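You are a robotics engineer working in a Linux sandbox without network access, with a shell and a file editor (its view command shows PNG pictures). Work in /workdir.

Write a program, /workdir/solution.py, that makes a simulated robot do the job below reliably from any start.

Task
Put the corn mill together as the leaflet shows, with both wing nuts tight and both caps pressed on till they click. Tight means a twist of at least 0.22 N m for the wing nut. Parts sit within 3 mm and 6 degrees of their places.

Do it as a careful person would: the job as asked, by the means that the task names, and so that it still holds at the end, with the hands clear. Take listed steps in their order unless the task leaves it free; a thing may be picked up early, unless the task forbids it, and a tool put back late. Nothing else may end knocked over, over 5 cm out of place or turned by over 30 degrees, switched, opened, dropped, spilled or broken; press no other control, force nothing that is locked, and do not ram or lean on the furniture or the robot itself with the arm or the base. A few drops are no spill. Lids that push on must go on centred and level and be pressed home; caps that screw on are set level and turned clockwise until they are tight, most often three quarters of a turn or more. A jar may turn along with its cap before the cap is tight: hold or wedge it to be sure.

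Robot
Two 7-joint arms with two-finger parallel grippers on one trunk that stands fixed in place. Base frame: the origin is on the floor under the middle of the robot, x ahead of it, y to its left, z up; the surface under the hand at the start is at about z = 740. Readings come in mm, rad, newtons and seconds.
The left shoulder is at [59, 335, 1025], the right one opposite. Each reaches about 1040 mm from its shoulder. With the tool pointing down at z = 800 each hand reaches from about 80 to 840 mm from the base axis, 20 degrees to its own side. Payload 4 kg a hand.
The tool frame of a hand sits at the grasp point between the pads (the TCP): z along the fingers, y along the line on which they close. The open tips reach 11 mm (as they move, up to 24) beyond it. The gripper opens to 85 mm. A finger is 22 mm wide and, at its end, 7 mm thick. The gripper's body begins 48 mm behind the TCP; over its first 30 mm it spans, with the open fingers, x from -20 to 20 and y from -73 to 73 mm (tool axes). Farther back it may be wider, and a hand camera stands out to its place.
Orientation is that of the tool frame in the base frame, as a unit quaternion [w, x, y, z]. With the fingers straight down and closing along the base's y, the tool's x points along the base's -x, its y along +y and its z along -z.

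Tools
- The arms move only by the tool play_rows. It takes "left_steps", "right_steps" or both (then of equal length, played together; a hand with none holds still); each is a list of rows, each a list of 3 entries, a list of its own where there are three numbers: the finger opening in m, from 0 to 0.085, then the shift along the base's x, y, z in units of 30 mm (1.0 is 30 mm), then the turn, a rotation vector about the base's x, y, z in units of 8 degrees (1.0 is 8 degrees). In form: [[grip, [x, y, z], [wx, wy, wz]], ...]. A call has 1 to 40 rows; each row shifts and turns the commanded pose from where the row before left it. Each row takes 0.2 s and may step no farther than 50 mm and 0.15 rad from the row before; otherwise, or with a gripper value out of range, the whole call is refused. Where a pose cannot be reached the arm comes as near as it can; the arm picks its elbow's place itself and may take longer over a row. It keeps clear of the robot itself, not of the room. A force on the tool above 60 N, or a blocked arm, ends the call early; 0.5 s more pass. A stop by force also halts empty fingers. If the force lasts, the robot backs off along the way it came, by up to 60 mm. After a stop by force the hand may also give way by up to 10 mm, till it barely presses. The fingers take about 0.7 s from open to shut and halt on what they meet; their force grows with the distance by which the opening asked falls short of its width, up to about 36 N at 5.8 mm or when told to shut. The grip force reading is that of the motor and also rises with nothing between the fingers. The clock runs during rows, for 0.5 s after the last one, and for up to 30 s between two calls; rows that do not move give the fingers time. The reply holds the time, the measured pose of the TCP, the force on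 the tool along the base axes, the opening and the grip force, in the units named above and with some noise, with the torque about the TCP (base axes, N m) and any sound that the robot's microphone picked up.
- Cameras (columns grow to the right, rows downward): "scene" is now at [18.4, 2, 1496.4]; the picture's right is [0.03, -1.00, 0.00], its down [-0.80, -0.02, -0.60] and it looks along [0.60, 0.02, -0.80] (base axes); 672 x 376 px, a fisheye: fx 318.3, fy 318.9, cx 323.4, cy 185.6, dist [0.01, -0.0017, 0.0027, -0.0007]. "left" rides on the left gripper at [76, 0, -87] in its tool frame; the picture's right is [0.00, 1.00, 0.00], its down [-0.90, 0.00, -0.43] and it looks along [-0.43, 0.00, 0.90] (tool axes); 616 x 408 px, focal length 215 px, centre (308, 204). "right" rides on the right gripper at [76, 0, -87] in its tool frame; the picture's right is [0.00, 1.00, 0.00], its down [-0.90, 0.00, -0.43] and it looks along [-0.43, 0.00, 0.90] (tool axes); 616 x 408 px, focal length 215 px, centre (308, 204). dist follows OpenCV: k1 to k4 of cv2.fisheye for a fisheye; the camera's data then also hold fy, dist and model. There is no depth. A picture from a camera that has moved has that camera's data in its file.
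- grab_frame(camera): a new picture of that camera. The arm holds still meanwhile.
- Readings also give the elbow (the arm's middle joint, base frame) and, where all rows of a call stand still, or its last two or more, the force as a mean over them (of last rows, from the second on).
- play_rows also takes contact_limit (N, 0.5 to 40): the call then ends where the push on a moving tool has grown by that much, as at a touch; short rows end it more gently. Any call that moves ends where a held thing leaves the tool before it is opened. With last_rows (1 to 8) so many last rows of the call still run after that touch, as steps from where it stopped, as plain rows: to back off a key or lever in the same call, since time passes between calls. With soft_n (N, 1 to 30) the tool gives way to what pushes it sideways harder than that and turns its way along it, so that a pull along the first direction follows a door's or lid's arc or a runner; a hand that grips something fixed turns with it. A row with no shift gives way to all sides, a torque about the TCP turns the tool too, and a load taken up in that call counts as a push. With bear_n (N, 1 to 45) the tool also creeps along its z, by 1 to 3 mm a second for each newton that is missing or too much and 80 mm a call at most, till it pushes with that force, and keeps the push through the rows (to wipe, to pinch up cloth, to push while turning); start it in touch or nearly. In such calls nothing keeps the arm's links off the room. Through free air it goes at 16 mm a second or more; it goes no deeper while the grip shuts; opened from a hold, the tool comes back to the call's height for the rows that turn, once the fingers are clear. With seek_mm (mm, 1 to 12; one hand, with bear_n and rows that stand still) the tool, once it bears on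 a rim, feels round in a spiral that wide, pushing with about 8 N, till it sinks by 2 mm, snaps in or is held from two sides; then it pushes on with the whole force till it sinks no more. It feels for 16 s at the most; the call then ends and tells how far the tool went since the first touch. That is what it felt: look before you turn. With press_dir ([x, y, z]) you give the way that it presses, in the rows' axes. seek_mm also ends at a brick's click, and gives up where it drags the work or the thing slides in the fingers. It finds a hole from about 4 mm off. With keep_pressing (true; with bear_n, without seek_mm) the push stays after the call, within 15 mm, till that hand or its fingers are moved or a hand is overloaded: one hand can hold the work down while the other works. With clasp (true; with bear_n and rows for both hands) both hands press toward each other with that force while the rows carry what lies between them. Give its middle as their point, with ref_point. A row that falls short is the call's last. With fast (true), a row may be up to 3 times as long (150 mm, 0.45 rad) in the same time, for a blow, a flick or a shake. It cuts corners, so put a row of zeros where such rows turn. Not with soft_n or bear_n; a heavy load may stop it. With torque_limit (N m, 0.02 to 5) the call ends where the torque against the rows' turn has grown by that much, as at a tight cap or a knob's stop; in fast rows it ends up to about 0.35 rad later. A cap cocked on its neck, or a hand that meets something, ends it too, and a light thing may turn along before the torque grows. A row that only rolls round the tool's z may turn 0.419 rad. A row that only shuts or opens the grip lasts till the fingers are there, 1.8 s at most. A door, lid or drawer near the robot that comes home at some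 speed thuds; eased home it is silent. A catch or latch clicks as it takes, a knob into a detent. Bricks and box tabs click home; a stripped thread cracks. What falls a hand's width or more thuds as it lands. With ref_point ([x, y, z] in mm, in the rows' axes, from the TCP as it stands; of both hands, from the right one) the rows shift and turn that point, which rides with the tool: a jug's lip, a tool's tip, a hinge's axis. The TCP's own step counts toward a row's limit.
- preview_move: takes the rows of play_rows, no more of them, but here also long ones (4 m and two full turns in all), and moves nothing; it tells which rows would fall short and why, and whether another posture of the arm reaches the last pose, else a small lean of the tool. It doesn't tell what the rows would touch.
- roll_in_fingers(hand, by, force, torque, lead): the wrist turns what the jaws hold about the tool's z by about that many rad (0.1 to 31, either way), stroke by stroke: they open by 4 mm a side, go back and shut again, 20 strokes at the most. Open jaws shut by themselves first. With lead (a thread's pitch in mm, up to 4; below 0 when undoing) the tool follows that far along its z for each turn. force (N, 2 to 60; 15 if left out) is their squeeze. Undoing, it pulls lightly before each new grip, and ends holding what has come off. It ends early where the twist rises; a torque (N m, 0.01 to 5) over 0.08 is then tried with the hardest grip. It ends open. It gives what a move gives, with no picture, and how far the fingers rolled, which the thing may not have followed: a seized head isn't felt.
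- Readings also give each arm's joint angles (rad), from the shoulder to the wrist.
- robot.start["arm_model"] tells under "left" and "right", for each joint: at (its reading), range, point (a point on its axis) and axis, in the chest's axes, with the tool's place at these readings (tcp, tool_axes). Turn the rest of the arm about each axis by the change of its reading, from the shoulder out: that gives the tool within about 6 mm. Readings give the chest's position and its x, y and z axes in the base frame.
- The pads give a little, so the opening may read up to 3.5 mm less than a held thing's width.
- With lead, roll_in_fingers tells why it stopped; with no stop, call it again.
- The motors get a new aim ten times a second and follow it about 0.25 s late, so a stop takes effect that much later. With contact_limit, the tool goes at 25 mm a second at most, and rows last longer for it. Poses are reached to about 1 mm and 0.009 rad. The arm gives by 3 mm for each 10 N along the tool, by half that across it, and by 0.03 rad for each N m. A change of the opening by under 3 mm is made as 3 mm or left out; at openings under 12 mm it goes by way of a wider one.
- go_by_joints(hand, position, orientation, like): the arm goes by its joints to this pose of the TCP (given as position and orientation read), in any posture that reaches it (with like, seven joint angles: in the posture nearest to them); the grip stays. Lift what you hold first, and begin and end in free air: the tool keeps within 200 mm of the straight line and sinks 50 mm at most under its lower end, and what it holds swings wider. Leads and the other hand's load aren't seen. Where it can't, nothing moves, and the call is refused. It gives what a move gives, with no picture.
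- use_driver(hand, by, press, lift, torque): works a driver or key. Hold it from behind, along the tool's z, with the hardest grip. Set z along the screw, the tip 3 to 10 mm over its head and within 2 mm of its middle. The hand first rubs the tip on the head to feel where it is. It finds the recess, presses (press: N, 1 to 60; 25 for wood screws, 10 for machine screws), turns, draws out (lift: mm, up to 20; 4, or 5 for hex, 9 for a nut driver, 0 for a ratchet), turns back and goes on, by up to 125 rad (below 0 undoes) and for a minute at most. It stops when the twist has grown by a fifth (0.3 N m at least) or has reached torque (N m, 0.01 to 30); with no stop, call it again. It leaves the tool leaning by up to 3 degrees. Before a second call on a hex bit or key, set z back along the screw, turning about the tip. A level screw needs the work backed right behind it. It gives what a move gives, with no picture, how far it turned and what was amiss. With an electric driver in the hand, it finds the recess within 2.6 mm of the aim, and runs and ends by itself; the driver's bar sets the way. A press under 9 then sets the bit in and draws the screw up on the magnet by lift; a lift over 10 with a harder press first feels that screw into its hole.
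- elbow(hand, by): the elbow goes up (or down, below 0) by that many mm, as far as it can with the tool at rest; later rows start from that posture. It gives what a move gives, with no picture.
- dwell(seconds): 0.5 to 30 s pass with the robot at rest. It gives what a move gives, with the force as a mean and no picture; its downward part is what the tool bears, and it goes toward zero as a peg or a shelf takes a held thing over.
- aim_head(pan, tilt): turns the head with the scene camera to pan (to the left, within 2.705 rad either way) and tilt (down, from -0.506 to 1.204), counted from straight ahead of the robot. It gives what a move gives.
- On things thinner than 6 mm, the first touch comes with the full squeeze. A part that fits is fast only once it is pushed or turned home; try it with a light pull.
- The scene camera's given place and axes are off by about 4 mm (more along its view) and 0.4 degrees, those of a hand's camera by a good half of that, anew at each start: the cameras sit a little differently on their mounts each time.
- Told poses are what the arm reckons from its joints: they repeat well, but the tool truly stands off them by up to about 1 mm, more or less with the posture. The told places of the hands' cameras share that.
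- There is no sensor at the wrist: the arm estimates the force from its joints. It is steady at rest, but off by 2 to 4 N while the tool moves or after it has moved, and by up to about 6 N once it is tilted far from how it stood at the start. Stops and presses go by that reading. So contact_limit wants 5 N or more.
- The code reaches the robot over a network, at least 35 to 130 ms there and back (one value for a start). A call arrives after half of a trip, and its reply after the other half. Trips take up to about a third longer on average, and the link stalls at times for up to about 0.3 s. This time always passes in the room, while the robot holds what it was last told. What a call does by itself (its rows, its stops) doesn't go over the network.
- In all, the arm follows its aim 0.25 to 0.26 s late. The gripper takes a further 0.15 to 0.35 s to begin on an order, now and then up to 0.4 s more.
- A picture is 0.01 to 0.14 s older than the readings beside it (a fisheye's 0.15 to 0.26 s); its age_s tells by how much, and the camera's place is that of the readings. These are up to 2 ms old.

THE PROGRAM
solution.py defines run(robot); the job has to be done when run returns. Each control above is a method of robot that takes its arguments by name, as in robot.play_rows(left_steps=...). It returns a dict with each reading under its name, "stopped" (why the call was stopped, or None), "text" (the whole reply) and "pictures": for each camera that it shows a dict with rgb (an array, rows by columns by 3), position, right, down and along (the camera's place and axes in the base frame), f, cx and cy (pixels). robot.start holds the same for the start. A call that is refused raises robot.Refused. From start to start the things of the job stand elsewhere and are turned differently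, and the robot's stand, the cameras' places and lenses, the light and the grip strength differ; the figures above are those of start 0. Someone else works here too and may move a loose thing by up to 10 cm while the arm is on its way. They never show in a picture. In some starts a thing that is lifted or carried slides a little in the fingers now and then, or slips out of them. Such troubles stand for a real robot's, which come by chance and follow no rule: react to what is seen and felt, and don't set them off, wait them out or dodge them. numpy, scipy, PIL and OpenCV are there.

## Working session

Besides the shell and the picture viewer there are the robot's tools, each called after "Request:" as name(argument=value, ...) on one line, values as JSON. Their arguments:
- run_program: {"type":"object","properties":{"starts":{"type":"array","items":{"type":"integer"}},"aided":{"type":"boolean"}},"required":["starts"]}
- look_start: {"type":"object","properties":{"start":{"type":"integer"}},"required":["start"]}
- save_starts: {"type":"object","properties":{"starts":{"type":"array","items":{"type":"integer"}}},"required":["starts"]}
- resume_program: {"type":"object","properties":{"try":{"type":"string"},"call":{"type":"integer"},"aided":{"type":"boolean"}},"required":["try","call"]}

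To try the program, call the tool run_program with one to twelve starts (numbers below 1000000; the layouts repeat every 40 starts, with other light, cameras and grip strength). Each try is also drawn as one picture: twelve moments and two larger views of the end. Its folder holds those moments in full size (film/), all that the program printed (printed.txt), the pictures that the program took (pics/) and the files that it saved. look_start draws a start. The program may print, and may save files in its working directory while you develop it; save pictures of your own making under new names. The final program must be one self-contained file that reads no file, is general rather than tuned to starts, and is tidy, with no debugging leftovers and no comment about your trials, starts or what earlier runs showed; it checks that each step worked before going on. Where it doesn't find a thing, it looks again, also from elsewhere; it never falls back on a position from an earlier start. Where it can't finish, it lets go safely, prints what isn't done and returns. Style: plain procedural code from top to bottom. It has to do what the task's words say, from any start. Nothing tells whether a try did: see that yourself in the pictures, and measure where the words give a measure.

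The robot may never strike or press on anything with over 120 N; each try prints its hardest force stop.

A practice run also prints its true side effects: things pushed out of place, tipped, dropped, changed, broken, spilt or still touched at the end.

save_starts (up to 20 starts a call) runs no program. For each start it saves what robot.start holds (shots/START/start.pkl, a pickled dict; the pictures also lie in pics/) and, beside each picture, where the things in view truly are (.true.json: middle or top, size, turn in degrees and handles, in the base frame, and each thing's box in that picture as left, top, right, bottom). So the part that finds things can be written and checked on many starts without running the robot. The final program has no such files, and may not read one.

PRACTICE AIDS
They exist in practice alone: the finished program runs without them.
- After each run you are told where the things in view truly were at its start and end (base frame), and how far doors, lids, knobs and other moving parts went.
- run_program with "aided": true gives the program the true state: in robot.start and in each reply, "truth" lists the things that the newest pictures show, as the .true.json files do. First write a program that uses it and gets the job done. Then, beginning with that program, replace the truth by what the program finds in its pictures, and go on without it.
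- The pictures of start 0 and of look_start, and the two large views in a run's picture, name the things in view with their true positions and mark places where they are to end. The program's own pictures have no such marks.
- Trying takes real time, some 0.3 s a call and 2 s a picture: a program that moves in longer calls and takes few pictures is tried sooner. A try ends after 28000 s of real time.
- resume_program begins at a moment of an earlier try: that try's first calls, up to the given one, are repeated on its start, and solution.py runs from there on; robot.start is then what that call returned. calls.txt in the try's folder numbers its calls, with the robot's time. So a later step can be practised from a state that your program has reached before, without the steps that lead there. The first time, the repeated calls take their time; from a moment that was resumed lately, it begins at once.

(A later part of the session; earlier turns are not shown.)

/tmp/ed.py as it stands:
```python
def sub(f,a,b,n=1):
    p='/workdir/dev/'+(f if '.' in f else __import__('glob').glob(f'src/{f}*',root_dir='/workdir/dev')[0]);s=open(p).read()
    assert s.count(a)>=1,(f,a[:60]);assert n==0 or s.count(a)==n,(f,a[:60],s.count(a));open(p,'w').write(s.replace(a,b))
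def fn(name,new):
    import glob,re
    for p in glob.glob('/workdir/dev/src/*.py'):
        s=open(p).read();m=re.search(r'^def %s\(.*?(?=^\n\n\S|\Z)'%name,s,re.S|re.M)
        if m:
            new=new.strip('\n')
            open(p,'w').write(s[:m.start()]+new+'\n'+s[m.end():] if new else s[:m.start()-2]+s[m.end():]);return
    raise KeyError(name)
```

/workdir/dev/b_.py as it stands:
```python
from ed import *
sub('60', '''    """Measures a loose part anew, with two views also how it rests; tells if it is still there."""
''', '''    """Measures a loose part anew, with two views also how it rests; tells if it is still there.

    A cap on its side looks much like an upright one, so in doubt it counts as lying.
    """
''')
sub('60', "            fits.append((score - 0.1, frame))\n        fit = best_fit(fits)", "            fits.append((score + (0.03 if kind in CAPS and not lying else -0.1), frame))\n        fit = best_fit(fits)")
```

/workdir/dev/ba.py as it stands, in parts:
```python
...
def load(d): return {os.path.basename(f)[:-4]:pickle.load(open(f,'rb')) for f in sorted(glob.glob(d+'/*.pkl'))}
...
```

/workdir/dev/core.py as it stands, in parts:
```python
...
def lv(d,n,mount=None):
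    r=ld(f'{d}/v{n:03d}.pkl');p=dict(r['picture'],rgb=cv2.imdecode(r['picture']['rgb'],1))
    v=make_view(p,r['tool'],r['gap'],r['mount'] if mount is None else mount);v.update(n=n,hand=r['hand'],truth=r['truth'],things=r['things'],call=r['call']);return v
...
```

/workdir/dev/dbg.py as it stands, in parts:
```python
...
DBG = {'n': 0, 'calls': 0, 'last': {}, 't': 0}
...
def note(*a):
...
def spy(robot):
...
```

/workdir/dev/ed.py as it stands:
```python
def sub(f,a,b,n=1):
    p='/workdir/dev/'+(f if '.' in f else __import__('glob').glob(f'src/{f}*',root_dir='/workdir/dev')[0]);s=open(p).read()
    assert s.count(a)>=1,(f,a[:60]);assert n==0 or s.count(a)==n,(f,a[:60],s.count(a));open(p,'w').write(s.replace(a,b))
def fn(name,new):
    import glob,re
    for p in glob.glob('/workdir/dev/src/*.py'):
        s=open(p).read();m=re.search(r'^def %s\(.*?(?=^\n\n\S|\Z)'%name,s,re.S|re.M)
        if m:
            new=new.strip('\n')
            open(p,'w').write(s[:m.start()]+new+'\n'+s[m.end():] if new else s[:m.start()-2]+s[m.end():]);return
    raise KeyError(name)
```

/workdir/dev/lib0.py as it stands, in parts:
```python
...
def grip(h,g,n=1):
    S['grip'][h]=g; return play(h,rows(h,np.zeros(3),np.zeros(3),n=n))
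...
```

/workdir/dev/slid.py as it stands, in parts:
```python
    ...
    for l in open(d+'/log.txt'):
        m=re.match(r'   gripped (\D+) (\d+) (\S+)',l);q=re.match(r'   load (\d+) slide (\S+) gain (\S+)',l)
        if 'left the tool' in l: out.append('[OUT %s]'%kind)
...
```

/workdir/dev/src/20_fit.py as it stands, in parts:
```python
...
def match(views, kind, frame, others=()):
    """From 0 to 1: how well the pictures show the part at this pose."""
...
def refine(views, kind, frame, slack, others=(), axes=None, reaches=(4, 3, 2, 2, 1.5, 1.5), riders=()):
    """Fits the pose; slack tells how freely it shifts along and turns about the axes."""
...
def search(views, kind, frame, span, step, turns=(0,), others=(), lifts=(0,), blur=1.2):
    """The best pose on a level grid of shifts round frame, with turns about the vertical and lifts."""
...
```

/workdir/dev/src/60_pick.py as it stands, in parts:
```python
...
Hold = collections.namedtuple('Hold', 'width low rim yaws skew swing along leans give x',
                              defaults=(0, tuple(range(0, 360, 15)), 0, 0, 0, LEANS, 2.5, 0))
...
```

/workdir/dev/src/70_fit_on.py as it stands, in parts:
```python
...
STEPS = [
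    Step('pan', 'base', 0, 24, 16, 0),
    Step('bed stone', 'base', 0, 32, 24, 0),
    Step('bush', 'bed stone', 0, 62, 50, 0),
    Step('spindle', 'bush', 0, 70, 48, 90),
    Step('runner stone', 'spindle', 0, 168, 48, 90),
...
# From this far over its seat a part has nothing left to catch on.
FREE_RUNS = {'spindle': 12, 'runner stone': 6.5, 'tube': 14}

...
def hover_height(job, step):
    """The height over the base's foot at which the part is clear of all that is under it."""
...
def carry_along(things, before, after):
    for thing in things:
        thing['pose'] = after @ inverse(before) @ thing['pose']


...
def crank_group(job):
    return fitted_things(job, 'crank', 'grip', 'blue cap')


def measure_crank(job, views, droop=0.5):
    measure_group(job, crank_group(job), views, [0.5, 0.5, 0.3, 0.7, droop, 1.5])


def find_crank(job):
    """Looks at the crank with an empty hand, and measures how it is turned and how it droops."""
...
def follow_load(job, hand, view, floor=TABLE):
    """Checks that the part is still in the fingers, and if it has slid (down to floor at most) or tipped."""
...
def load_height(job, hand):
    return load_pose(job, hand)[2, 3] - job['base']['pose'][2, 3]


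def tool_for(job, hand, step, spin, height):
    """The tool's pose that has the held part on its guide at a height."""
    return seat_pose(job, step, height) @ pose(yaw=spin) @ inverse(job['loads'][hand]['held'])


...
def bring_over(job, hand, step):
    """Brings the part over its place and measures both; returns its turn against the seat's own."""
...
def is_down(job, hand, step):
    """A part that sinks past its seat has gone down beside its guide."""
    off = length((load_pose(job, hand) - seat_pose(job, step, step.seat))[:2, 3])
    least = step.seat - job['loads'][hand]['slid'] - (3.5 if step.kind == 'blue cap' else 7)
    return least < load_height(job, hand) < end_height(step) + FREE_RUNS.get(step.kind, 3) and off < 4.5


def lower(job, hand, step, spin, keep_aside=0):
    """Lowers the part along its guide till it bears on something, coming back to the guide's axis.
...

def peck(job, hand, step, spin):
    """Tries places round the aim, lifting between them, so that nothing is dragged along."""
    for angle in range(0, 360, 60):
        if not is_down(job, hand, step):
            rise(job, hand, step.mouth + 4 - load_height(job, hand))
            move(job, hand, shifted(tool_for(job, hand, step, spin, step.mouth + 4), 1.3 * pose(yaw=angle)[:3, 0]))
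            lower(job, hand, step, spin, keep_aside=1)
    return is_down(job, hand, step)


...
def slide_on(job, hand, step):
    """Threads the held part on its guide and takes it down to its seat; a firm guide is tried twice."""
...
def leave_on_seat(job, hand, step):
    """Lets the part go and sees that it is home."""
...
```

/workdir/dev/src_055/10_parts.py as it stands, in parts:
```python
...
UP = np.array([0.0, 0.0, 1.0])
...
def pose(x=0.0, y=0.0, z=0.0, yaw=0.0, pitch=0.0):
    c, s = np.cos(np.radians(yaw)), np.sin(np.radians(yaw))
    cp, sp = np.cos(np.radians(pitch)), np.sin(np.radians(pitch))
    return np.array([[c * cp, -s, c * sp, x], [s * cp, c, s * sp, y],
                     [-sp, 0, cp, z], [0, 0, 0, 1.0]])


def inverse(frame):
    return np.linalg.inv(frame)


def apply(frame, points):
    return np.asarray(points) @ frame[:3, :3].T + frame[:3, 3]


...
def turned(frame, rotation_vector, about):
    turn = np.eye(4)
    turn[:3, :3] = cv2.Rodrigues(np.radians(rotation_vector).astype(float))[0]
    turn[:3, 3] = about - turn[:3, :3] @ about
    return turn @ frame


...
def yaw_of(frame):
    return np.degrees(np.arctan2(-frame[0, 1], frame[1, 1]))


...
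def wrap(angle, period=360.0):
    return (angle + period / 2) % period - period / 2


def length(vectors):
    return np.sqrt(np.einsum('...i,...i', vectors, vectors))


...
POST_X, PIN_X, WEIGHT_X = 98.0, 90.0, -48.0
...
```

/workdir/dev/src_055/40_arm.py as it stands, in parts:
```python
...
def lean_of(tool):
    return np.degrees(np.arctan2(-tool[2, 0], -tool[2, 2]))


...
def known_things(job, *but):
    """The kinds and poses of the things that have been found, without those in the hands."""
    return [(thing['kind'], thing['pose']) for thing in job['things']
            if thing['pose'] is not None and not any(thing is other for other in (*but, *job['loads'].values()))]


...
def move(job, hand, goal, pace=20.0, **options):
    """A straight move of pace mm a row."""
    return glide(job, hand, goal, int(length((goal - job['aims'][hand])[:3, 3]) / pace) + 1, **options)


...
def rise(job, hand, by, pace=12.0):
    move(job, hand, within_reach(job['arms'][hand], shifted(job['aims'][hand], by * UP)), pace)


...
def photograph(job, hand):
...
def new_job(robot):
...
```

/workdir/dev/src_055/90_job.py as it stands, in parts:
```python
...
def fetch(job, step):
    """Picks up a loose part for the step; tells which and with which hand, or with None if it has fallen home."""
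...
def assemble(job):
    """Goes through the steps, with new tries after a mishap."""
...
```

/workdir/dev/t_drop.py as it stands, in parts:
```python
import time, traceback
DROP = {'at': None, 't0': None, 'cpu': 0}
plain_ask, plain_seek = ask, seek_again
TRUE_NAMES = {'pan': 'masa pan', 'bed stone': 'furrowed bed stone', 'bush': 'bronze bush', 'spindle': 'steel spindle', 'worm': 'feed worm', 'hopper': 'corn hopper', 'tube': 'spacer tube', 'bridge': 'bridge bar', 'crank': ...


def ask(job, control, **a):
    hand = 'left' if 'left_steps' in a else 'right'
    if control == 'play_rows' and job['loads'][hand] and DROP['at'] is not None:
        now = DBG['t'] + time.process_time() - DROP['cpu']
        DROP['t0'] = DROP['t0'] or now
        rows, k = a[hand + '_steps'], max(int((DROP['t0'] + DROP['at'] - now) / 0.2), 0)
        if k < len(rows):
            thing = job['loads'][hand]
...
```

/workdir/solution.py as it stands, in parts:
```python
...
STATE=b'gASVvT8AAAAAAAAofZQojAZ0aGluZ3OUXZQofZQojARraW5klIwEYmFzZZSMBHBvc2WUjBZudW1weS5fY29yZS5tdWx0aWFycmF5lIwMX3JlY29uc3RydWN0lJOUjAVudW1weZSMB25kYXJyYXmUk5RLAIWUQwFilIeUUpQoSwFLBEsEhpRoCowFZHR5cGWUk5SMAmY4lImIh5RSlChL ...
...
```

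```bash
cd /workdir/dev; ls ../runs/056_start200; python3 - <<'E'
import pickle,numpy as np
np.set_printoptions(precision=2,suppress=True,linewidth=160)
o=pickle.load(open('/workdir/runs/056_start200/sag.pkl','rb'))
for h in ('right','left'):
    R=[r for r in o if r[0]==h]
    A=[np.array([r[i] for r in R]) for i in (2,3,4,5)]
    print(h,len(R))
    for n,a in zip(('hover','near','aim','end'),A): print(' ',n,a.mean(0),a.std(0),'rms xy',np.sqrt((a[:,:2]**2).sum(1).mean()).round(2))
    for ax in (0,1):
        X=np.c_[A[0][:,ax],A[1][:,ax],np.ones(len(R))]; c,*_=np.linalg.lstsq(X,A[3][:,ax],rcond=None); print('  fit',ax,c,(X@c-A[3][:,ax]).std().round(2))
E
```

```text
arm.txt
calls.txt
film
film.png
log.txt
printed.txt
sag.pkl
solution.py
right 30
  hover [-0.03  0.06 -0.26] [0.37 0.36 0.49] rms xy 0.52
  near [ 0.02 -0.11  0.11] [0.41 0.41 0.49] rms xy 0.59
  aim [ 0.01 -0.03  0.03] [0.12 0.12 0.15] rms xy 0.18
  end [ 0.05 -0.05  0.07] [0.25 0.3  0.29] rms xy 0.4
  fit 0 [-0.2  -0.03  0.04] 0.24
  fit 1 [-0.27  0.02 -0.03] 0.29
left 30
  hover [-0.01 -0.03 -0.33] [0.3  0.34 0.46] rms xy 0.45
  near [-0.11  0.02  0.31] [0.3  0.23 0.43] rms xy 0.39
  aim [-0.03  0.01  0.09] [0.09 0.07 0.13] rms xy 0.12
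  end [0.05 0.02 0.02] [0.24 0.34 0.34] rms xy 0.42
  fit 0 [-0.05 -0.03  0.04] 0.24
  fit 1 [-0.02 -0.38  0.03] 0.33
```

```bash
cd /workdir/dev; python3 build.py final; cmp ../solution.py ../runs/055_start2012/solution.py && echo same_as_tested; ls *.py | tr '\n' ' '; echo; grep -l "v%03d" *.py; cat off.py 2>/dev/null | head -50; sed -n 146,156p src/10_parts.py; grep -n "^def refine(" -A42 src/20_fit.py | grep -v "# DBG"; awk '/== step 18h/{p=1} p' ../runs/049_start29/log.txt | head -12 | cut -c1-200
```

```text
2740 lines
same_as_tested
a_.py b_.py ba.py bias.py build.py capset.py cases.py core.py cv.py dbg.py dims.py drops.py ed.py endv.py kin.py lib0.py lint.py mc.py meas.py mont.py shw.py slid.py stats.py t1.py t10.py t11.py t12.py t13.py t14.py t15.py t16.py t17.py t18.py t2.py t3.py t4.py t5.py t6.py t7.py t8.py t9.py t_drop.py t_main.py t_sag.py t_small.py t_survey.py t_x.py tr.py tune.py vw.py zc.py zm.py 
dbg.py
               hole(rod(4.6, -1, 11, POST_X)), hole(rod(4.6, -1, 11, -POST_X))],
    'washer': [rod(8, 0, 1.6), hole(rod(4.3, -1, 3))],
    'wing nut': [*wing(1), *wing(-1), rod(8.2, 0, 11.8), hole(rod(4.7, -1, 12))],
    'crank': [block(148, 13.8, 15.2, 22, 26), rod(15.6, 11.7, 33.8, WEIGHT_X), rod(11, 0, 22),
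              rod(3.9, 22, 66.5, PIN_X), rod(2.3, 66.5, 75, PIN_X), hole(block(7.4, 7.4, -1, 23))],
    'black cap': [rod(10, 0, 13.2), dome(10, 13.2, 16)],
    'grip': [rod(11.7, 1, 43.2), hole(rod(4.2, -1, 45))],
    'blue cap': [rod(7.1, 0, 12), rod(7.1, 12, 14.3, top=5)],
    'mat': [block(868, 315, TABLE - MAT, 0, y=-60)],
    'fixtures': [block(long, wide, 0, high, x, y) for x, y, long, wide, high in FIXTURES],
    'post': [rod(3.9, 110, 164.5)],
163:def refine(views, kind, frame, slack, others=(), axes=None, reaches=(4, 3, 2, 2, 1.5, 1.5), riders=()):
164-    """Fits the pose; slack tells how freely it shifts along and turns about the axes."""
165-    axes = pose(*frame[:3, 3]) if axes is None else axes
166-    basis = np.kron(np.eye(2), axes[:3, :3]) * slack
167-    group = [(name, inverse(frame) @ place) for name, place in [(kind, frame), *riders]]
168-    moved = np.zeros(6)
169-    for step, reach in enumerate(reaches):
170-        if step % 3 == 0:
171-            edges = [group_edges(view, group, frame, others) for view in views]
172-        equations = [edge_equations(view, shown, frame, axes[:3, 3], reach)
173-                     for view, shown in zip(views, edges)]
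174-        a = np.vstack([rows for rows, _ in equations]) @ basis
175-        b = np.concatenate([values for _, values in equations])
176-        change = np.linalg.solve(a.T @ a + np.eye(6), a.T @ b - moved)
177-        moved += change
178-        change = basis @ change
179-        frame = shifted(turned(frame, change[3:], axes[:3, 3]), change[:3])
180-    return frame
181-
182-
183-def search(views, kind, frame, span, step, turns=(0,), others=(), lifts=(0,), blur=1.2):
184-    """The best pose on a level grid of shifts round frame, with turns about the vertical and lifts."""
185-    line = np.arange(-span, span + 0.01, step)
186-    shifts = np.array(list(itertools.product(line, line, lifts)))
187-    best = (-np.inf, frame)
188-    for turn in turns:
189-        variant = turned(frame, turn * UP, middle_of(kind, frame))
190-        edges = [visible_edges(view, kind, variant, others) for view in views]
191-        edges = [shown[::len(shown) // 150 + 1] for shown in edges]
192-        scores = sum(edge_scores(view, shown, variant, shifts, blur) for view, shown in zip(views, edges))
193-        scores = scores / max(sum(map(len, edges)), 12)
194-        if scores.max() > best[0]:
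195-            best = (scores.max(), shifted(variant, shifts[scores.argmax()]))
196-    return best[1]
197-
198-
199-def fit_mount(views, kind, frame):
200-    """The correction of a camera's told pose that makes its views of a standing part agree, and the part's pose."""
201-    edges = [visible_edges(view, kind, frame) for view in views]
202-    stiffness = np.diag(1 / np.repeat([2.0, 0.2, 20.0], 3) ** 2)
203-    mount, moved = np.eye(4), np.zeros(9)
204-    for reach in (7, 6, 5, 4, 3, 3, 2, 2, 1.5, 1.5):
205-        normal, right = stiffness, -stiffness @ moved
== step 18h blue cap call 648 t 1319
   load 170 slide 0.5 gain 0 
   measured base 170 [ 0.35 -0.02 0. ] <579.7 95.8 750.0 yaw -90.0 tilt 0.0> 0.55
   measured crank 170 [0.07 0.51 0.23] <-0.8 -0.3 160.0 yaw 0.0 tilt 0.3> 0.38
    #654 1328 r cont=9 [ 581.2 5.9 1010.4] yaw 104.7 F [ 0.3 -1.2 3.7] Tz -0.05 gap 14.8 | stopped in row 9 (right hand): the force on the tool changed by as much as was asked; the commanded pose now 
   lower 226 -> 232.2 [ 1.51 -1.46]
    #655 1331 r cont=9 [ 579.8 6. 1004.1] yaw 104.9 F [ 0.5 -0.9 3.4] Tz 0.07 gap 14.8 | stopped in row 12 (right hand): the force on the tool changed by as much as was asked; the commanded pose now l
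   lower 226 -> 225.9 [ 0.2 -1.4]
   load 171 slide 1.5 gain 0.02 
   measured base 172 [ 0. -0.2 0. ] <579.7 95.6 750.0 yaw -89.9 tilt 0.0> 0.5
   measured crank 172 [ 0.54 -0.19 -0.34] <-0.9 -0.6 160.0 yaw 0.3 tilt 0.2> 0.3
   measured blue cap 172 [-0.14 0.09 0. ] <89.0 -0.1 225.7 yaw 0.3 tilt 0.2> 0.68
```

```bash
cd /workdir/dev; cat vw.py | head -50; grep -n "^def photograph" -A22 src/*.py | cut -d- -f3- | grep -v "# DBG"; grep -n "^def known_things" -A6 src/*.py | cut -d- -f3-
```

```text
# vw.py RUN n[:kind][:i] ...  (full picture with overlays, or a crop round a kind)
from core import *
d=sorted(glob.glob('/workdir/runs/*'+sys.argv[1]))[-1];ims=[]
for a in sys.argv[2:]:
    n,*k=a.split(':');v=lv(d,int(n))
    try: T=lv(d,int(n)+1)['things'] if a.endswith('+') else v['things']
    except Exception: T=v['things']
    T=[dict(t) for t in T if t['pose'] is not None]
    for t in T:
        if 'held' in t and not t['fitted'] and v['gap']<t.get('hold',HOLDS[t['kind']])[0]+4: t['pose']=v['tool']@t['held']
    T=[(t['kind'],t['pose']) for t in T]
    if k and k[0]:
        t=min([t for t in T if t[0].startswith(k[0].rstrip('+'))],key=lambda t:length(t[1][:3,3]-v['tool'][:3,3]));o=[x for x in T if x is not t]
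        ims+=[crop(v,*t,o,size=204,draw=dr,pad=1.8,label=n) for dr in (0,1)]
    else:
        im=(np.clip(v['rgb']/np.percentile(v['rgb'],99.5),0,1)**.7*255).astype(np.uint8)[:,:,::-1].copy()
        for t in T if k else []:
            for u in edge_pixels(v,visible_edges(v,*t,[x for x in T if x is not t]),t[1])[0][::2]: cv2.circle(im,tuple((u*8).round().astype(int)),3,(255,255,0),-1,cv2.LINE_AA,3)
        cv2.putText(im,n,(3,14),0,.5,(0,255,255),1);ims.append(im[:340])
sheet(ims,min(len(ims),2 if ims[0].shape[1]>300 else 6))
src/40_arm.py:333:def photograph(job, hand):
    picture = ask(job, 'grab_frame', camera=hand)['pictures'][hand]
    view = make_view(picture, tool_now(job, hand), gap_now(job, hand), job['mounts'][hand])
    load = job['loads'][hand]
    if load:
        view['load'] = [(load['kind'], view['tool'] @ load['held'])]
    return view


def eye_pose(target, distance, yaw, lean, slant):
    """The tool's pose that sets its camera at a distance from target, slant off the vertical."""
    tool = tool_pose((0, 0, 0), yaw, lean)
    eye = target + distance * pose(yaw=yaw, pitch=-slant)[:3, 2]
    return shifted(tool, eye - apply(tool, CAMERA_AT))


def new_job(robot):
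    job = {'robot': robot, 'reply': robot.start, 'things': [], 'base': None, 'mat': None,
           'placed': [], 'done': 0, 'at work': None, 'sounds': [],
           'arms': {hand: read_arm(robot.start, hand) for hand in SIDES},
           'grip': dict.fromkeys(SIDES, 85.0), 'loads': dict.fromkeys(SIDES),
           'mounts': {hand: np.eye(4) for hand in SIDES}}
src/40_arm.py:107:def known_things(job, *but):
    """The kinds and poses of the things that have been found, without those in the hands."""
    return [(thing['kind'], thing['pose']) for thing in job['things']
            if thing['pose'] is not None and not any(thing is other for other in (*but, *job['loads'].values()))]


def obstacles(job, *but):
```

```bash
cd /workdir/dev; cat > a_.py <<'E'
from core import *
import re
for d in sorted(sum([glob.glob(f'/workdir/runs/{r}_*') for r in ('045','048','049','051')],[])):
    L=open(d+'/log.txt').read()
    if '== step 18h' not in L: continue
    L=L[L.index('== step 18h'):]
    m=re.search(r'load (\d+) slide',L); h=re.search(r'lower 226 -> ([\d.]+)',L)
    if not m or not h: continue
    n=int(m.group(1))
    try: V=[lv(d,n-1),lv(d,n)]; T=lv(d,n+1)['things']
    except Exception as e: print(d,'no views',e); continue
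    cap=[t for t in T if t['kind']=='blue cap'][0]; grip=[t for t in T if t['kind']=='grip'][0]; crank=[t for t in T if t['kind']=='crank'][0]
    for v in V: v['load']=[('blue cap',v['tool']@cap['held'])]
    O=[(t['kind'],t['pose']) for t in T if t is not cap and t is not grip]
    ax=pose(yaw=yaw_of(V[1]['tool']))[:3,:3]
    pin=apply(crank['pose'],[PIN_X,0,66])
    g=refine(V,'grip',grip['pose'],[1,1,0.5,0,0,0],O)
    g1=refine(V[1:],'grip',grip['pose'],[1,1,0.1,0,0,0],O)
    c0=V[1]['tool']@cap['held']
    c=refine([dict(V[1],load=[])],'blue cap',c0,[1,1,0,0,0,0],O+[('grip',grip['pose'])])
    f=lambda a:' '.join('%5.2f'%x for x in a)
    print(d[-12:],h.group(1).ljust(5),'**' if not 223<float(h.group(1))<227 else '  ','g-pin',f(((apply(grip['pose'],44*UP)-pin)@ax)[:2]),'| two',f((apply(g,44*UP)-pin)@ax),'| one',f(((apply(g1,44*UP)-pin)@ax)[:2]),'| cap',f(((c-c0)[:3,3]@ax)[:2]),'| cam dir %4.0f'%wrap(yaw_of(V[1]['tool'])-yaw_of(crank['pose'])), 'lean %d'%lean_of(V[1]['tool']))
E
timeout 500 python3 a_.py
```

```text
045_start122 225.5    g-pin  0.15 -0.49 | two -0.27 -0.38  0.13 | one -0.09 -0.40 | cap -0.19  0.26 | cam dir -136 lean 9
045_start130 224.8    g-pin -0.06  0.03 | two -0.13 -0.09 -0.35 | one -0.11 -0.13 | cap -0.09  0.16 | cam dir -137 lean 10
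045_start133 225      g-pin  0.26 -0.10 | two  0.24 -0.11 -0.66 | one  0.20 -0.14 | cap  0.66 -0.37 | cam dir  167 lean 10
045_start134 224.7    g-pin -0.33  0.18 | two -0.32  0.19  0.72 | one -0.84  0.31 | cap -0.25  0.50 | cam dir  -47 lean -10
045_start135 224.9    g-pin  0.04 -0.03 | two -0.10 -0.05 -0.09 | one -0.09 -0.05 | cap -0.38  0.16 | cam dir -136 lean 10
045_start136 225.5    g-pin  0.01  0.33 | two -0.03  0.10 -0.12 | one -0.08  0.09 | cap  0.19  0.10 | cam dir -104 lean -10
/045_start20 224.9    g-pin -0.08  0.11 | two -0.32  0.02  0.16 | one -0.63  0.40 | cap -0.52 -0.10 | cam dir -106 lean -19
/045_start22 225.5    g-pin  0.06  0.04 | two -0.11  0.17 -0.32 | one -0.12  0.20 | cap  0.22  0.28 | cam dir -164 lean 10
/045_start23 225.1    g-pin -0.03 -0.42 | two  0.09 -0.41 -0.40 | one  0.18 -0.38 | cap -0.10 -0.35 | cam dir -107 lean 9
/045_start24 223.5    g-pin  0.94  0.31 | two -0.94 -0.20  0.39 | one -0.94 -0.24 | cap  0.02  0.33 | cam dir  -12 lean 0
/045_start25 225.1    g-pin -0.03  0.06 | two -0.08  0.02 -0.15 | one -0.04  0.01 | cap  0.72  0.27 | cam dir  -73 lean 0
048_start161 224.8    g-pin -0.44 -1.03 | two -0.57 -0.81  0.11 | one -0.66 -0.81 | cap -0.43  0.05 | cam dir  -76 lean 10
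048_start163 231.6 ** g-pin -1.40  0.87 | two -1.45  0.88 -0.17 | one -1.46  0.80 | cap  0.18 -0.45 | cam dir  -75 lean -9
048_start164 224.8    g-pin -0.31 -1.05 | two -0.26 -0.91 -0.34 | one -0.30 -0.96 | cap  0.12  0.04 | cam dir   43 lean 9
048_start166 225.7    g-pin -0.02  0.31 | two -0.16  0.18 -0.33 | one -0.32  0.17 | cap  0.08  0.06 | cam dir  -13 lean 9
048_start167 225.9    g-pin  0.02 -0.06 | two  0.10 -0.05 -0.81 | one  0.29 -0.04 | cap  0.04  0.12 | cam dir -164 lean 0
048_start168 224.8    g-pin -0.03  0.09 | two -0.56 -0.15 -0.06 | one -0.72 -0.02 | cap  0.33  0.07 | cam dir  -14 lean 0
048_start169 224.8    g-pin  0.14 -0.42 | two -0.01 -0.23  0.36 | one -0.23 -0.31 | cap  0.28 -0.06 | cam dir  -75 lean 0
048_start171 225.4    g-pin  0.01 -0.08 | two  0.22 -0.11 -1.27 | one  0.03 -0.11 | cap  0.18  0.22 | cam dir  105 lean 10
048_start172 225      g-pin -0.03 -0.03 | two  0.31  0.11 -1.46 | one -0.27 -0.27 | cap  0.19 -0.52 | cam dir  163 lean -9
048_start181 224.7    g-pin  0.01  0.01 | two -0.14  0.01 -0.21 | one -0.92  0.15 | cap -0.28 -0.19 | cam dir   43 lean -9
/049_start27 224.9    g-pin -0.95 -0.22 | two -0.59 -0.15 -1.78 | one -0.78 -0.19 | cap -0.04 -0.16 | cam dir -163 lean -9
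/049_start28 221.9 ** g-pin -0.14 -0.01 | two -0.14 -0.05 -0.57 | one -0.24 -0.09 | cap  0.65 -0.49 | cam dir  165 lean 9
/049_start29 232.2 ** g-pin -0.12  0.13 | two  0.04  0.15 -0.42 | one -0.14  0.19 | cap  0.77  0.15 | cam dir -165 lean 10
/049_start30 231.9 ** g-pin -0.24  0.33 | two -0.33  0.31  0.12 | one -0.70  0.28 | cap -0.28 -0.01 | cam dir   14 lean 9
/049_start31 224.9    g-pin -0.15  0.28 | two -0.65  0.04  0.35 | one -0.99  0.07 | cap  0.63  0.25 | cam dir  -15 lean 0
/049_start32 223.2    g-pin  0.25 -0.44 | two  0.33 -0.35 -1.45 | one -0.08 -0.33 | cap -0.05  0.11 | cam dir   16 lean 9
/049_start33 223.5    g-pin  0.05  0.06 | two  0.19  0.02 -0.76 | one -0.05 -0.03 | cap -0.25 -0.37 | cam dir -163 lean 0
/049_start34 225.2    g-pin  0.08 -0.11 | two  0.04 -0.19 -1.83 | one  0.20 -0.19 | cap -1.02  0.19 | cam dir -103 lean 9
/049_start35 230.5 ** g-pin  1.02  0.62 | two  0.94  0.47 -0.89 | one  0.64  0.44 | cap -0.48  0.44 | cam dir  -75 lean -10
/049_start36 224.2    g-pin -0.41 -0.30 | two -0.72  0.09  0.61 | one -0.94 -0.08 | cap -0.19  0.14 | cam dir  -73 lean -20
/049_start37 225.6    g-pin  0.03 -0.02 | two  0.13  0.03  0.09 | one  0.19 -0.08 | cap  0.46 -0.03 | cam dir  167 lean 10
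051_start200 225.1    g-pin  0.44  0.09 | two  0.23  0.14  0.79 | one  0.20  0.29 | cap -0.38  0.27 | cam dir  -43 lean -19
051_start203 224.6    g-pin -0.06 -0.02 | two -0.11  0.07  0.49 | one -0.09  0.17 | cap -0.29  0.82 | cam dir  -74 lean -9
051_start205 224.5    g-pin  0.01  0.03 | two -0.19  0.07 -0.22 | one -0.45  0.04 | cap -0.31  0.17 | cam dir -126 lean -10
051_start206 225      g-pin  0.05 -0.09 | two -0.17 -0.14 -0.68 | one  0.07 -0.16 | cap  0.83 -0.44 | cam dir -134 lean 10
051_start211 224.7    g-pin -0.13 -0.06 | two -0.04 -0.05 -0.41 | one -0.34  0.01 | cap  0.20 -0.00 | cam dir  105 lean 9
051_start218 225.3    g-pin  0.01  0.07 | two  0.06  0.15 -1.17 | one  0.21  0.19 | cap -0.38 -0.12 | cam dir -167 lean 0
051_start223 224.6    g-pin -1.08  0.62 | two -0.96  0.54  0.31 | one -1.24  0.52 | cap  0.37  0.44 | cam dir -105 lean 9
/051_start38 225      g-pin -0.07 -0.26 | two -0.16 -0.20 -1.23 | one -0.11 -0.20 | cap -0.08 -0.17 | cam dir   75 lean 0
/051_start39 232.1 ** g-pin  0.13  0.06 | two  0.14  0.14 -0.51 | one -0.15  0.17 | cap -0.10 -0.15 | cam dir  -43 lean -10
/051_start66 224.5    g-pin -0.03  0.39 | two -0.27  0.56 -0.74 | one -0.25  0.57 | cap  0.14  0.39 | cam dir -165 lean 10
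/051_start67 225.2    g-pin -0.12  0.02 | two -0.22 -0.03 -1.00 | one -0.53  0.05 | cap  0.93 -0.11 | cam dir  -13 lean 10
/051_start72 229.4 ** g-pin -0.01  0.12 | two -0.05 -0.16 -1.09 | one  0.11 -0.18 | cap -0.27 -0.07 | cam dir -106 lean 9
```

```bash
cd /workdir/dev; cat > a_.py <<'E'
from core import *
import re
E={}
for d in sorted(sum([glob.glob(f'/workdir/runs/{r}_*') for r in ('045','048','049','051')],[])):
    L=open(d+'/log.txt').read()
    if '== step 18h' not in L: continue
    L=L[L.index('== step 18h'):]
    m=re.search(r'load (\d+) slide',L)
    if not m: continue
    n=int(m.group(1)); v=lv(d,n); T=lv(d,n+1)['things']
    cap,grip,crank=[[t for t in T if t['kind']==k][0] for k in ('blue cap','grip','crank')]
    v['load']=[('blue cap',v['tool']@cap['held'])]
    O=[(t['kind'],t['pose']) for t in T if t['kind'] not in ('blue cap','grip','crank')]
    c=crank['pose']; rel=inverse(c)@grip['pose']; pin=lambda f:apply(f,[PIN_X,0,75])
    for turn in (0,-1.5,1.5,-3,3):
        f=c@pose(yaw=turn)
        for name,slack,reach in (('std',[0.5,0.5,0.3,0.7,0.5,1.5],(4,3,2,2,1.5,1.5)),('yaw',[0,0,0,0,0.5,3],(4,3,2,2,1.5,1.5)),('wide',[0,0,0,0,0.5,3],(8,7,6,4,3,2,2,1.5,1.5))):
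            g=refine([v],'crank',f,slack,O,f,reach,[('grip',f@rel)])
            E.setdefault((name,abs(turn)),[]).append(length((pin(g)-pin(c))[:2]))
for k in sorted(E): print(k,np.percentile(E[k],[50,75,90,100]).round(2))
E
timeout 550 python3 a_.py; grep -n "def measure_group" -A8 src/70_fit_on.py | cut -c1-140
```

```text
('std', 0) [0.14 0.31 0.49 0.61]
('std', 1.5) [0.44 0.86 1.85 2.54]
('std', 3) [3.89 4.49 5.42 6.26]
('wide', 0) [0.11 0.21 0.35 2.04]
('wide', 1.5) [0.11 0.23 0.37 2.18]
('wide', 3) [0.3  1.44 5.23 6.36]
('yaw', 0) [0.1  0.2  0.35 0.64]
('yaw', 1.5) [0.29 0.43 0.88 2.29]
('yaw', 3) [3.33 4.32 5.42 6.05]
75:def measure_group(job, things, views, slack, followers=()):
76-    """Fits things that move as one, the first of them setting the axes, and moves followers along."""
77-    (kind, frame), *riders = [(thing['kind'], thing['pose']) for thing in things]
78-    fitted = refine(views, kind, frame, slack, known_things(job, *things), frame, riders=riders)
79-    note('   measured', kind, views[-1]['n'], apply(fitted, [PIN_X * (kind == 'crank'), 0, HEIGHTS[kind]]) - apply(frame, [PIN_X * (kind 
80-    carry_along(followers or things, frame, fitted)
81-
82-
83-def measure_base(job, views):
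```

```bash
cd /workdir/dev; python3 - <<'E'
s=open('a_.py').read()
a=s.index('    for turn in (0,')
s=s[:a]+'''    import time
    for turn in (0.2,-1.7,3.3,-5.2):
        f=c@pose(yaw=turn); t0=time.time()
        ts=np.arange(-6,6.1,0.5)
        mg=np.array([match([v],'grip',turned(f@rel,t*UP,f[:3,3]),O) for t in ts]); t1=time.time()-t0
        mc=np.array([match([v],'crank',turned(f,t*UP,f[:3,3]),O) for t in ts])
        for name,sc in (('grip',mg),('both',mg+mc)):
            f2=turned(f,ts[sc.argmax()]*UP,f[:3,3])
            g=refine([v],'crank',f2,[0.5,0.5,0.3,0.7,0.5,1.5],O,f2,riders=[('grip',f2@rel)])
            E.setdefault((name,abs(turn)),[]).append(length((pin(g)-pin(c))[:2]))
for k in sorted(E): print(k,np.percentile(E[k],[50,75,90,100]).round(2))
print(t1)
'''
open('b_.py','w').write(s)
E
timeout 570 python3 b_.py
```

```text
('both', 0.2) [0.16 0.33 0.5  0.59]
('both', 1.7) [0.15 0.33 0.49 0.59]
('both', 3.3) [0.15 0.32 0.5  0.66]
('both', 5.2) [0.15 0.33 0.5  0.62]
('grip', 0.2) [0.16 0.32 0.47 0.62]
('grip', 1.7) [0.16 0.33 0.51 0.61]
('grip', 3.3) [0.15 0.32 0.5  0.66]
('grip', 5.2) [0.15 0.33 0.52 0.62]
0.08566880226135254
```

```bash
cd /workdir/dev; cat > a_.py <<'E'
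from core import *
import re
for d in sorted(sum([glob.glob(f'/workdir/runs/{r}_*') for r in ('045','048','049','051')],[])):
    L=open(d+'/log.txt').read()
    if '== step 18h' not in L: continue
    L=L[L.index('== step 18h'):]
    m=re.search(r'load (\d+) slide',L)
    if not m: continue
    n=int(m.group(1))+1; v=lv(d,n); T=v['things']
    cap,grip,crank=[[t for t in T if t['kind']==k][0] for k in ('blue cap','grip','crank')]
    load=v['tool']@cap['held']; v['load']=[('blue cap',load)]
    O=[(t['kind'],t['pose']) for t in T if t['kind'] not in ('blue cap','grip','crank')]
    c=crank['pose']; rel=inverse(c)@grip['pose']; pin=lambda f:apply(f,[PIN_X,0,66])
    ts=np.arange(-8,8.1,0.5)
    mg=np.array([match([v],'grip',turned(c@rel,t*UP,c[:3,3]),O) for t in ts])
    f2=turned(c,ts[mg.argmax()]*UP,c[:3,3])
    g=refine([v],'crank',f2,[0.5,0.5,0.3,0.7,0.5,1.5],O,f2,riders=[('grip',f2@rel)])
    f=lambda a:' '.join('%5.2f'%x for x in a)
    print(d[-12:],'%.1f'%(load[2,3]-750),ts[mg.argmax()],'%.2f'%mg.max(),'before',f(((load[:3,3]-pin(c))@c[:3,:3])[:2]),'scan',f(((load[:3,3]-pin(f2))@c[:3,:3])[:2]),'fit',f(((load[:3,3]-pin(g))@c[:3,:3])))
E
timeout 570 python3 a_.py
```

```text
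045_start122 225.5 0.5 0.68 before  1.22  0.96 scan  1.23  0.17 fit  0.50  0.56  0.83
045_start130 224.8 0.5 0.71 before  0.56  0.90 scan  0.57  0.11 fit  0.17  0.01 -1.10
045_start133 225.0 0.0 0.70 before  2.34  0.11 scan  2.34  0.11 fit  1.44  0.04 -0.13
045_start134 224.7 1.0 0.49 before  1.59  0.85 scan  1.61 -0.74 fit  0.17 -0.23  1.18
045_start135 224.9 0.5 0.59 before  1.92  0.87 scan  1.92  0.09 fit  0.82  0.48  0.01
045_start136 225.5 1.0 0.71 before  1.38  0.91 scan  1.40 -0.66 fit  1.01 -0.47  0.53
/045_start20 224.9 1.0 0.59 before  1.78  0.88 scan  1.81 -0.70 fit  1.03 -0.80  0.06
/045_start22 225.5 0.5 0.68 before  1.22  1.48 scan  1.23  0.70 fit  1.09  0.72 -0.39
/045_start23 225.1 -1.0 0.65 before  1.43  0.61 scan  1.43  2.18 fit  0.45  0.46 -0.27
/045_start24 223.5 0.5 0.62 before  2.36  0.75 scan  2.37 -0.04 fit  2.71 -0.99 -0.80
/045_start25 225.1 1.0 0.54 before  1.40  0.56 scan  1.41 -1.02 fit  0.55 -0.97  0.92
048_start161 224.8 2.5 0.43 before  1.76  1.24 scan  1.85 -2.72 fit -0.19 -2.05  1.60
048_start163 231.3 0.0 0.29 before  0.95  0.51 scan  0.95  0.51 fit -0.78  0.44  6.91
048_start164 224.8 0.0 0.75 before  1.89  0.85 scan  1.89  0.85 fit  0.81  0.49  1.56
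048_start166 225.7 1.0 0.67 before  1.61  1.07 scan  1.63 -0.50 fit  2.20 -0.25  0.45
048_start167 225.9 0.5 0.72 before  0.79  1.00 scan  0.80  0.21 fit  0.83  0.18 -0.94
048_start168 224.8 0.0 0.69 before  2.01 -0.18 scan  2.01 -0.18 fit  1.63  0.10  0.87
048_start169 224.8 2.0 0.48 before  1.61  2.16 scan  1.68 -1.02 fit  0.10 -1.46  1.78
048_start171 225.4 3.0 0.68 before  1.65 -0.15 scan  1.77 -4.86 fit  1.63 -3.61 -0.89
048_start172 225.0 0.0 0.56 before  1.70  0.79 scan  1.70  0.79 fit  0.30  0.80 -0.30
048_start181 224.7 0.5 0.73 before  1.79  1.35 scan  1.79  0.56 fit  1.31  0.29  0.18
/049_start27 224.9 0.0 0.66 before  1.65  0.97 scan  1.65  0.97 fit  1.09  0.16 -1.94
/049_start28 221.9 0.5 0.59 before  2.81  0.77 scan  2.81 -0.01 fit  2.88 -0.19 -4.42
/049_start29 225.9 0.5 0.67 before  1.40  0.20 scan  1.40 -0.59 fit  1.18 -0.37 -0.41
/049_start30 226.1 0.0 0.56 before  0.75  0.61 scan  0.75  0.61 fit  0.77  0.60  0.65
/049_start31 224.9 0.0 0.65 before  1.51  1.30 scan  1.51  1.30 fit  0.81  1.01  0.73
/049_start32 223.2 0.5 0.63 before  1.93  1.38 scan  1.94  0.58 fit  1.35  0.28  0.40
/049_start33 223.5 1.0 0.59 before  2.01  1.61 scan  2.03  0.04 fit  0.77  0.08 -1.32
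/049_start34 225.2 -1.0 0.64 before  1.94  0.93 scan  1.95  2.49 fit  0.81  0.93 -0.43
/049_start35 223.7 2.0 0.61 before  3.73  1.22 scan  3.79 -1.91 fit  2.97 -2.04 -1.75
/049_start36 224.2 1.0 0.30 before  3.19  1.41 scan  3.21 -0.17 fit  2.25  1.01 -0.03
/049_start37 225.6 0.0 0.67 before  1.63  0.88 scan  1.63  0.88 fit  0.92  0.82  0.27
051_start200 225.1 0.5 0.59 before  1.30  1.10 scan  1.30  0.31 fit  0.50  0.51  0.87
051_start203 224.6 2.0 0.37 before  1.60  0.65 scan  1.68 -2.52 fit  0.48 -1.40  1.09
051_start205 224.5 -0.5 0.40 before  1.31  0.87 scan  1.31  1.66 fit  0.01  0.94  0.01
051_start206 225.0 0.5 0.74 before  1.70  1.06 scan  1.71  0.27 fit  1.53  0.13 -0.80
051_start211 224.7 5.5 0.61 before  2.15  0.61 scan  2.60 -8.01 fit  2.83 -6.79 -1.38
051_start218 225.3 0.5 0.71 before  1.35  1.24 scan  1.35  0.46 fit  1.07  0.11 -0.58
051_start223 224.6 -3.0 0.68 before  2.10  0.40 scan  2.22  5.13 fit  2.03  4.63 -0.29
/051_start38 225.0 0.0 0.70 before  2.08  0.87 scan  2.08  0.87 fit  1.30  1.13 -0.62
/051_start39 225.8 1.5 0.69 before  0.58  0.73 scan  0.62 -1.63 fit  0.88 -1.21  0.78
/051_start66 224.5 -0.5 0.58 before  2.09  0.32 scan  2.10  1.10 fit  0.98  0.60 -1.05
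/051_start67 225.2 1.0 0.71 before  1.44  1.53 scan  1.46 -0.04 fit  1.82 -0.22 -0.13
/051_start72 225.7 1.5 0.66 before  0.73  0.30 scan  0.76 -2.06 fit  0.45 -1.63  0.79
```

```bash
cd /workdir/dev; diff -r src src_055 && python3 - <<'E'
p='src/70_fit_on.py'; s=open(p).read()
old="FREE_RUNS = {'spindle': 12, 'runner stone': 6.5, 'tube': 14}"
assert old in s
s=s.replace(old,"FREE_RUNS = {'spindle': 12, 'runner stone': 6.5, 'tube': 14, 'blue cap': 1.3}")
old='''def peck(job, hand, step, spin):
    """Tries places round the aim, lifting between them, so that nothing is dragged along."""
    for angle in range(0, 360, 60):
        if not is_down(job, hand, step):
            rise(job, hand, step.mouth + 4 - load_height(job, hand))
'''
new='''def follow_grip(job, hand, step):
    """Sees from over the wooden grip how far a touch has turned the crank."""
    rise(job, hand, hover_height(job, step) - load_height(job, hand))
    group, views = crank_group(job), [photograph(job, hand)]
    (crank, grip), others = [thing['pose'] for thing in group], known_things(job, *group)
    frames = [turned(grip, turn * UP, crank[:3, 3]) for turn in np.arange(-8, 8.1, 0.5)]
    carry_along(group, grip, max(frames, key=lambda frame: match(views, 'grip', frame, others)))
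    measure_crank(job, views)


def peck(job, hand, step, spin):
    """Tries places round the aim, lifting between them, so that nothing is dragged along."""
    for angle in range(0, 360, 60):
        if not is_down(job, hand, step):
            if step.on == 'crank':
                follow_grip(job, hand, step)
            else:
                rise(job, hand, step.mouth + 4 - load_height(job, hand))
'''
assert old in s
open(p,'w').write(s.replace(old,new))
E
cat > t_miss.py <<'E'
def restore(job):
    import base64
    state, first, DBG['calls'], DBG['n'] = pickle.loads(base64.b64decode(STATE)); job.update(state)
    for t in job['things']:
        if 'hold' in t: t['hold'] = Hold(*t['hold'])


def run(robot):
    robot = spy(robot); job = new_job(robot); restore(job)
    step = STEPS[18]; find_crank(job); thing, hand = fetch(job, step)
    for off in ((2.5, 0), (-2.5, 0), (0, 2.5), (0, -2.5), (4.5, 0), (0, 4.5), (-4.5, 1), (7, 0)):
        spin = bring_over(job, hand, step)
        follow_grip(job, hand, step)
        note('== miss', off)
        carry_along(crank_group(job), np.eye(4), pose(*off))
        move(job, hand, tool_for(job, hand, step, spin, hover_height(job, step) - 14))
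        lower(job, hand, step, spin)
        follow_load(job, hand, photograph(job, hand), job['base']['pose'][2, 3] + step.seat)
        note('   first', is_down(job, hand, step), load_height(job, hand), DBG['n'])
        carry_along(crank_group(job), pose(*off), np.eye(4))
        ok = peck(job, hand, step, spin); photograph(job, hand)
        note('   result', ok, load_height(job, hand), DBG['n'])
        rise(job, hand, hover_height(job, step) - load_height(job, hand), 3)
    slide_on(job, hand, step); leave_on_seat(job, hand, step); job['placed'].append(thing)
    assemble(job); print('done', job['sounds'])
E
python3 build.py from=051_start200:18 t_miss.py
```

```text
resume 051_start200 call 657
2895 lines
```

Request:
resume_program(try="051_start200", call=657)

```text
start 200: the program ran to its end; ended at 1836 s after 241 calls; force stops 0; side effects: none; picture: runs/057_start200/film.png
truly, at the start (base frame, mm): corn mill base middle [671.0, 63.0, 832.0], turned -86.0 degrees; masa pan middle [670.0, 478.0, 768.0], turned 22.0 degrees; furrowed bed stone middle [695.0, 262.0, 769.0], turned -86.0 degrees; bronze bush middle [577.0, 116.0, 760.0], turned 92.0 degrees; bronze bush middle [574.0, 76.0, 760.0], turned 81.0 degrees; steel spindle middle [733.0, -103.0, 822.0], turned -86.0 degrees; runner stone middle [502.0, 435.0, 769.0], turned 15.0 degrees; feed worm middle [561.0, 176.0, 765.0], turned -114.0 degrees; corn hopper middle [480.0, 277.0, 780.0], turned -142.0 degrees; spacer tube middle [737.0, -163.0, 811.0], turned -86.0 degrees; spacer tube middle [740.0, -218.0, 811.0], turned -86.0 degrees; bridge bar middle [503.0, 31.0, 762.0], turned -86.0 degrees; washer middle [515.0, -148.0, 758.0], turned -86.0 degrees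; washer middle [518.0, -198.0, 758.0], turned -86.0 degrees; crank arm middle [658.0, -192.0, 788.0], turned -86.0 degrees; wooden crank grip middle [736.0, -309.0, 772.0], turned 32.0 degrees
truly, at the end (base frame, mm): corn mill base middle [671.0, 63.0, 832.0], turned -86.0 degrees; masa pan middle [671.0, 62.0, 784.0], turned 26.0 degrees; furrowed bed stone middle [671.0, 63.0, 793.0], turned -83.0 degrees; bronze bush middle [671.0, 62.0, 896.0], turned 109.0 degrees; bronze bush middle [671.0, 63.0, 810.0], turned 157.0 degrees; runner stone middle [671.0, 63.0, 817.0], turned 97.0 degrees; feed worm middle [671.0, 63.0, 852.0], turned 175.0 degrees; corn hopper middle [671.0, 63.0, 852.0], turned 166.0 degrees; spacer tube middle [678.0, -35.0, 827.0], turned -87.0 degrees; spacer tube middle [664.0, 161.0, 827.0], turned -132.0 degrees; bridge bar middle [670.0, 62.0, 893.0], turned -86.0 degrees; crank arm middle [672.0, 45.0, 948.0], turned -84.0 degrees; wooden crank grip middle [680.0, -27.0, 954.0], turned 38.0 degrees; wing nut middle [664.0, 161.0, 909.0], turned 30.0 degrees; wing nut middle [678.0, -35.0, 909.0], turned 13.0 degrees; black spindle cap middle [671.0, 63.0, 940.0], turned -144.0 degrees
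done ['snap', 'pop', 'snap', 'pop', 'snap', 'pop', 'snap', 'pop', 'snap', 'pop', 'snap', 'pop', 'snap', 'pop', 'snap', 'pop', 'snap', 'snap', 'pop', 'snap', 'pop', 'snap', 'pop', 'snap', 'pop', 'snap', 'pop', 'snap', 'pop', 'snap', 'pop', 'snap', 'pop', 'snap', 'pop', 'snap', 'pop', 'snap', 'pop', 'snap']
```

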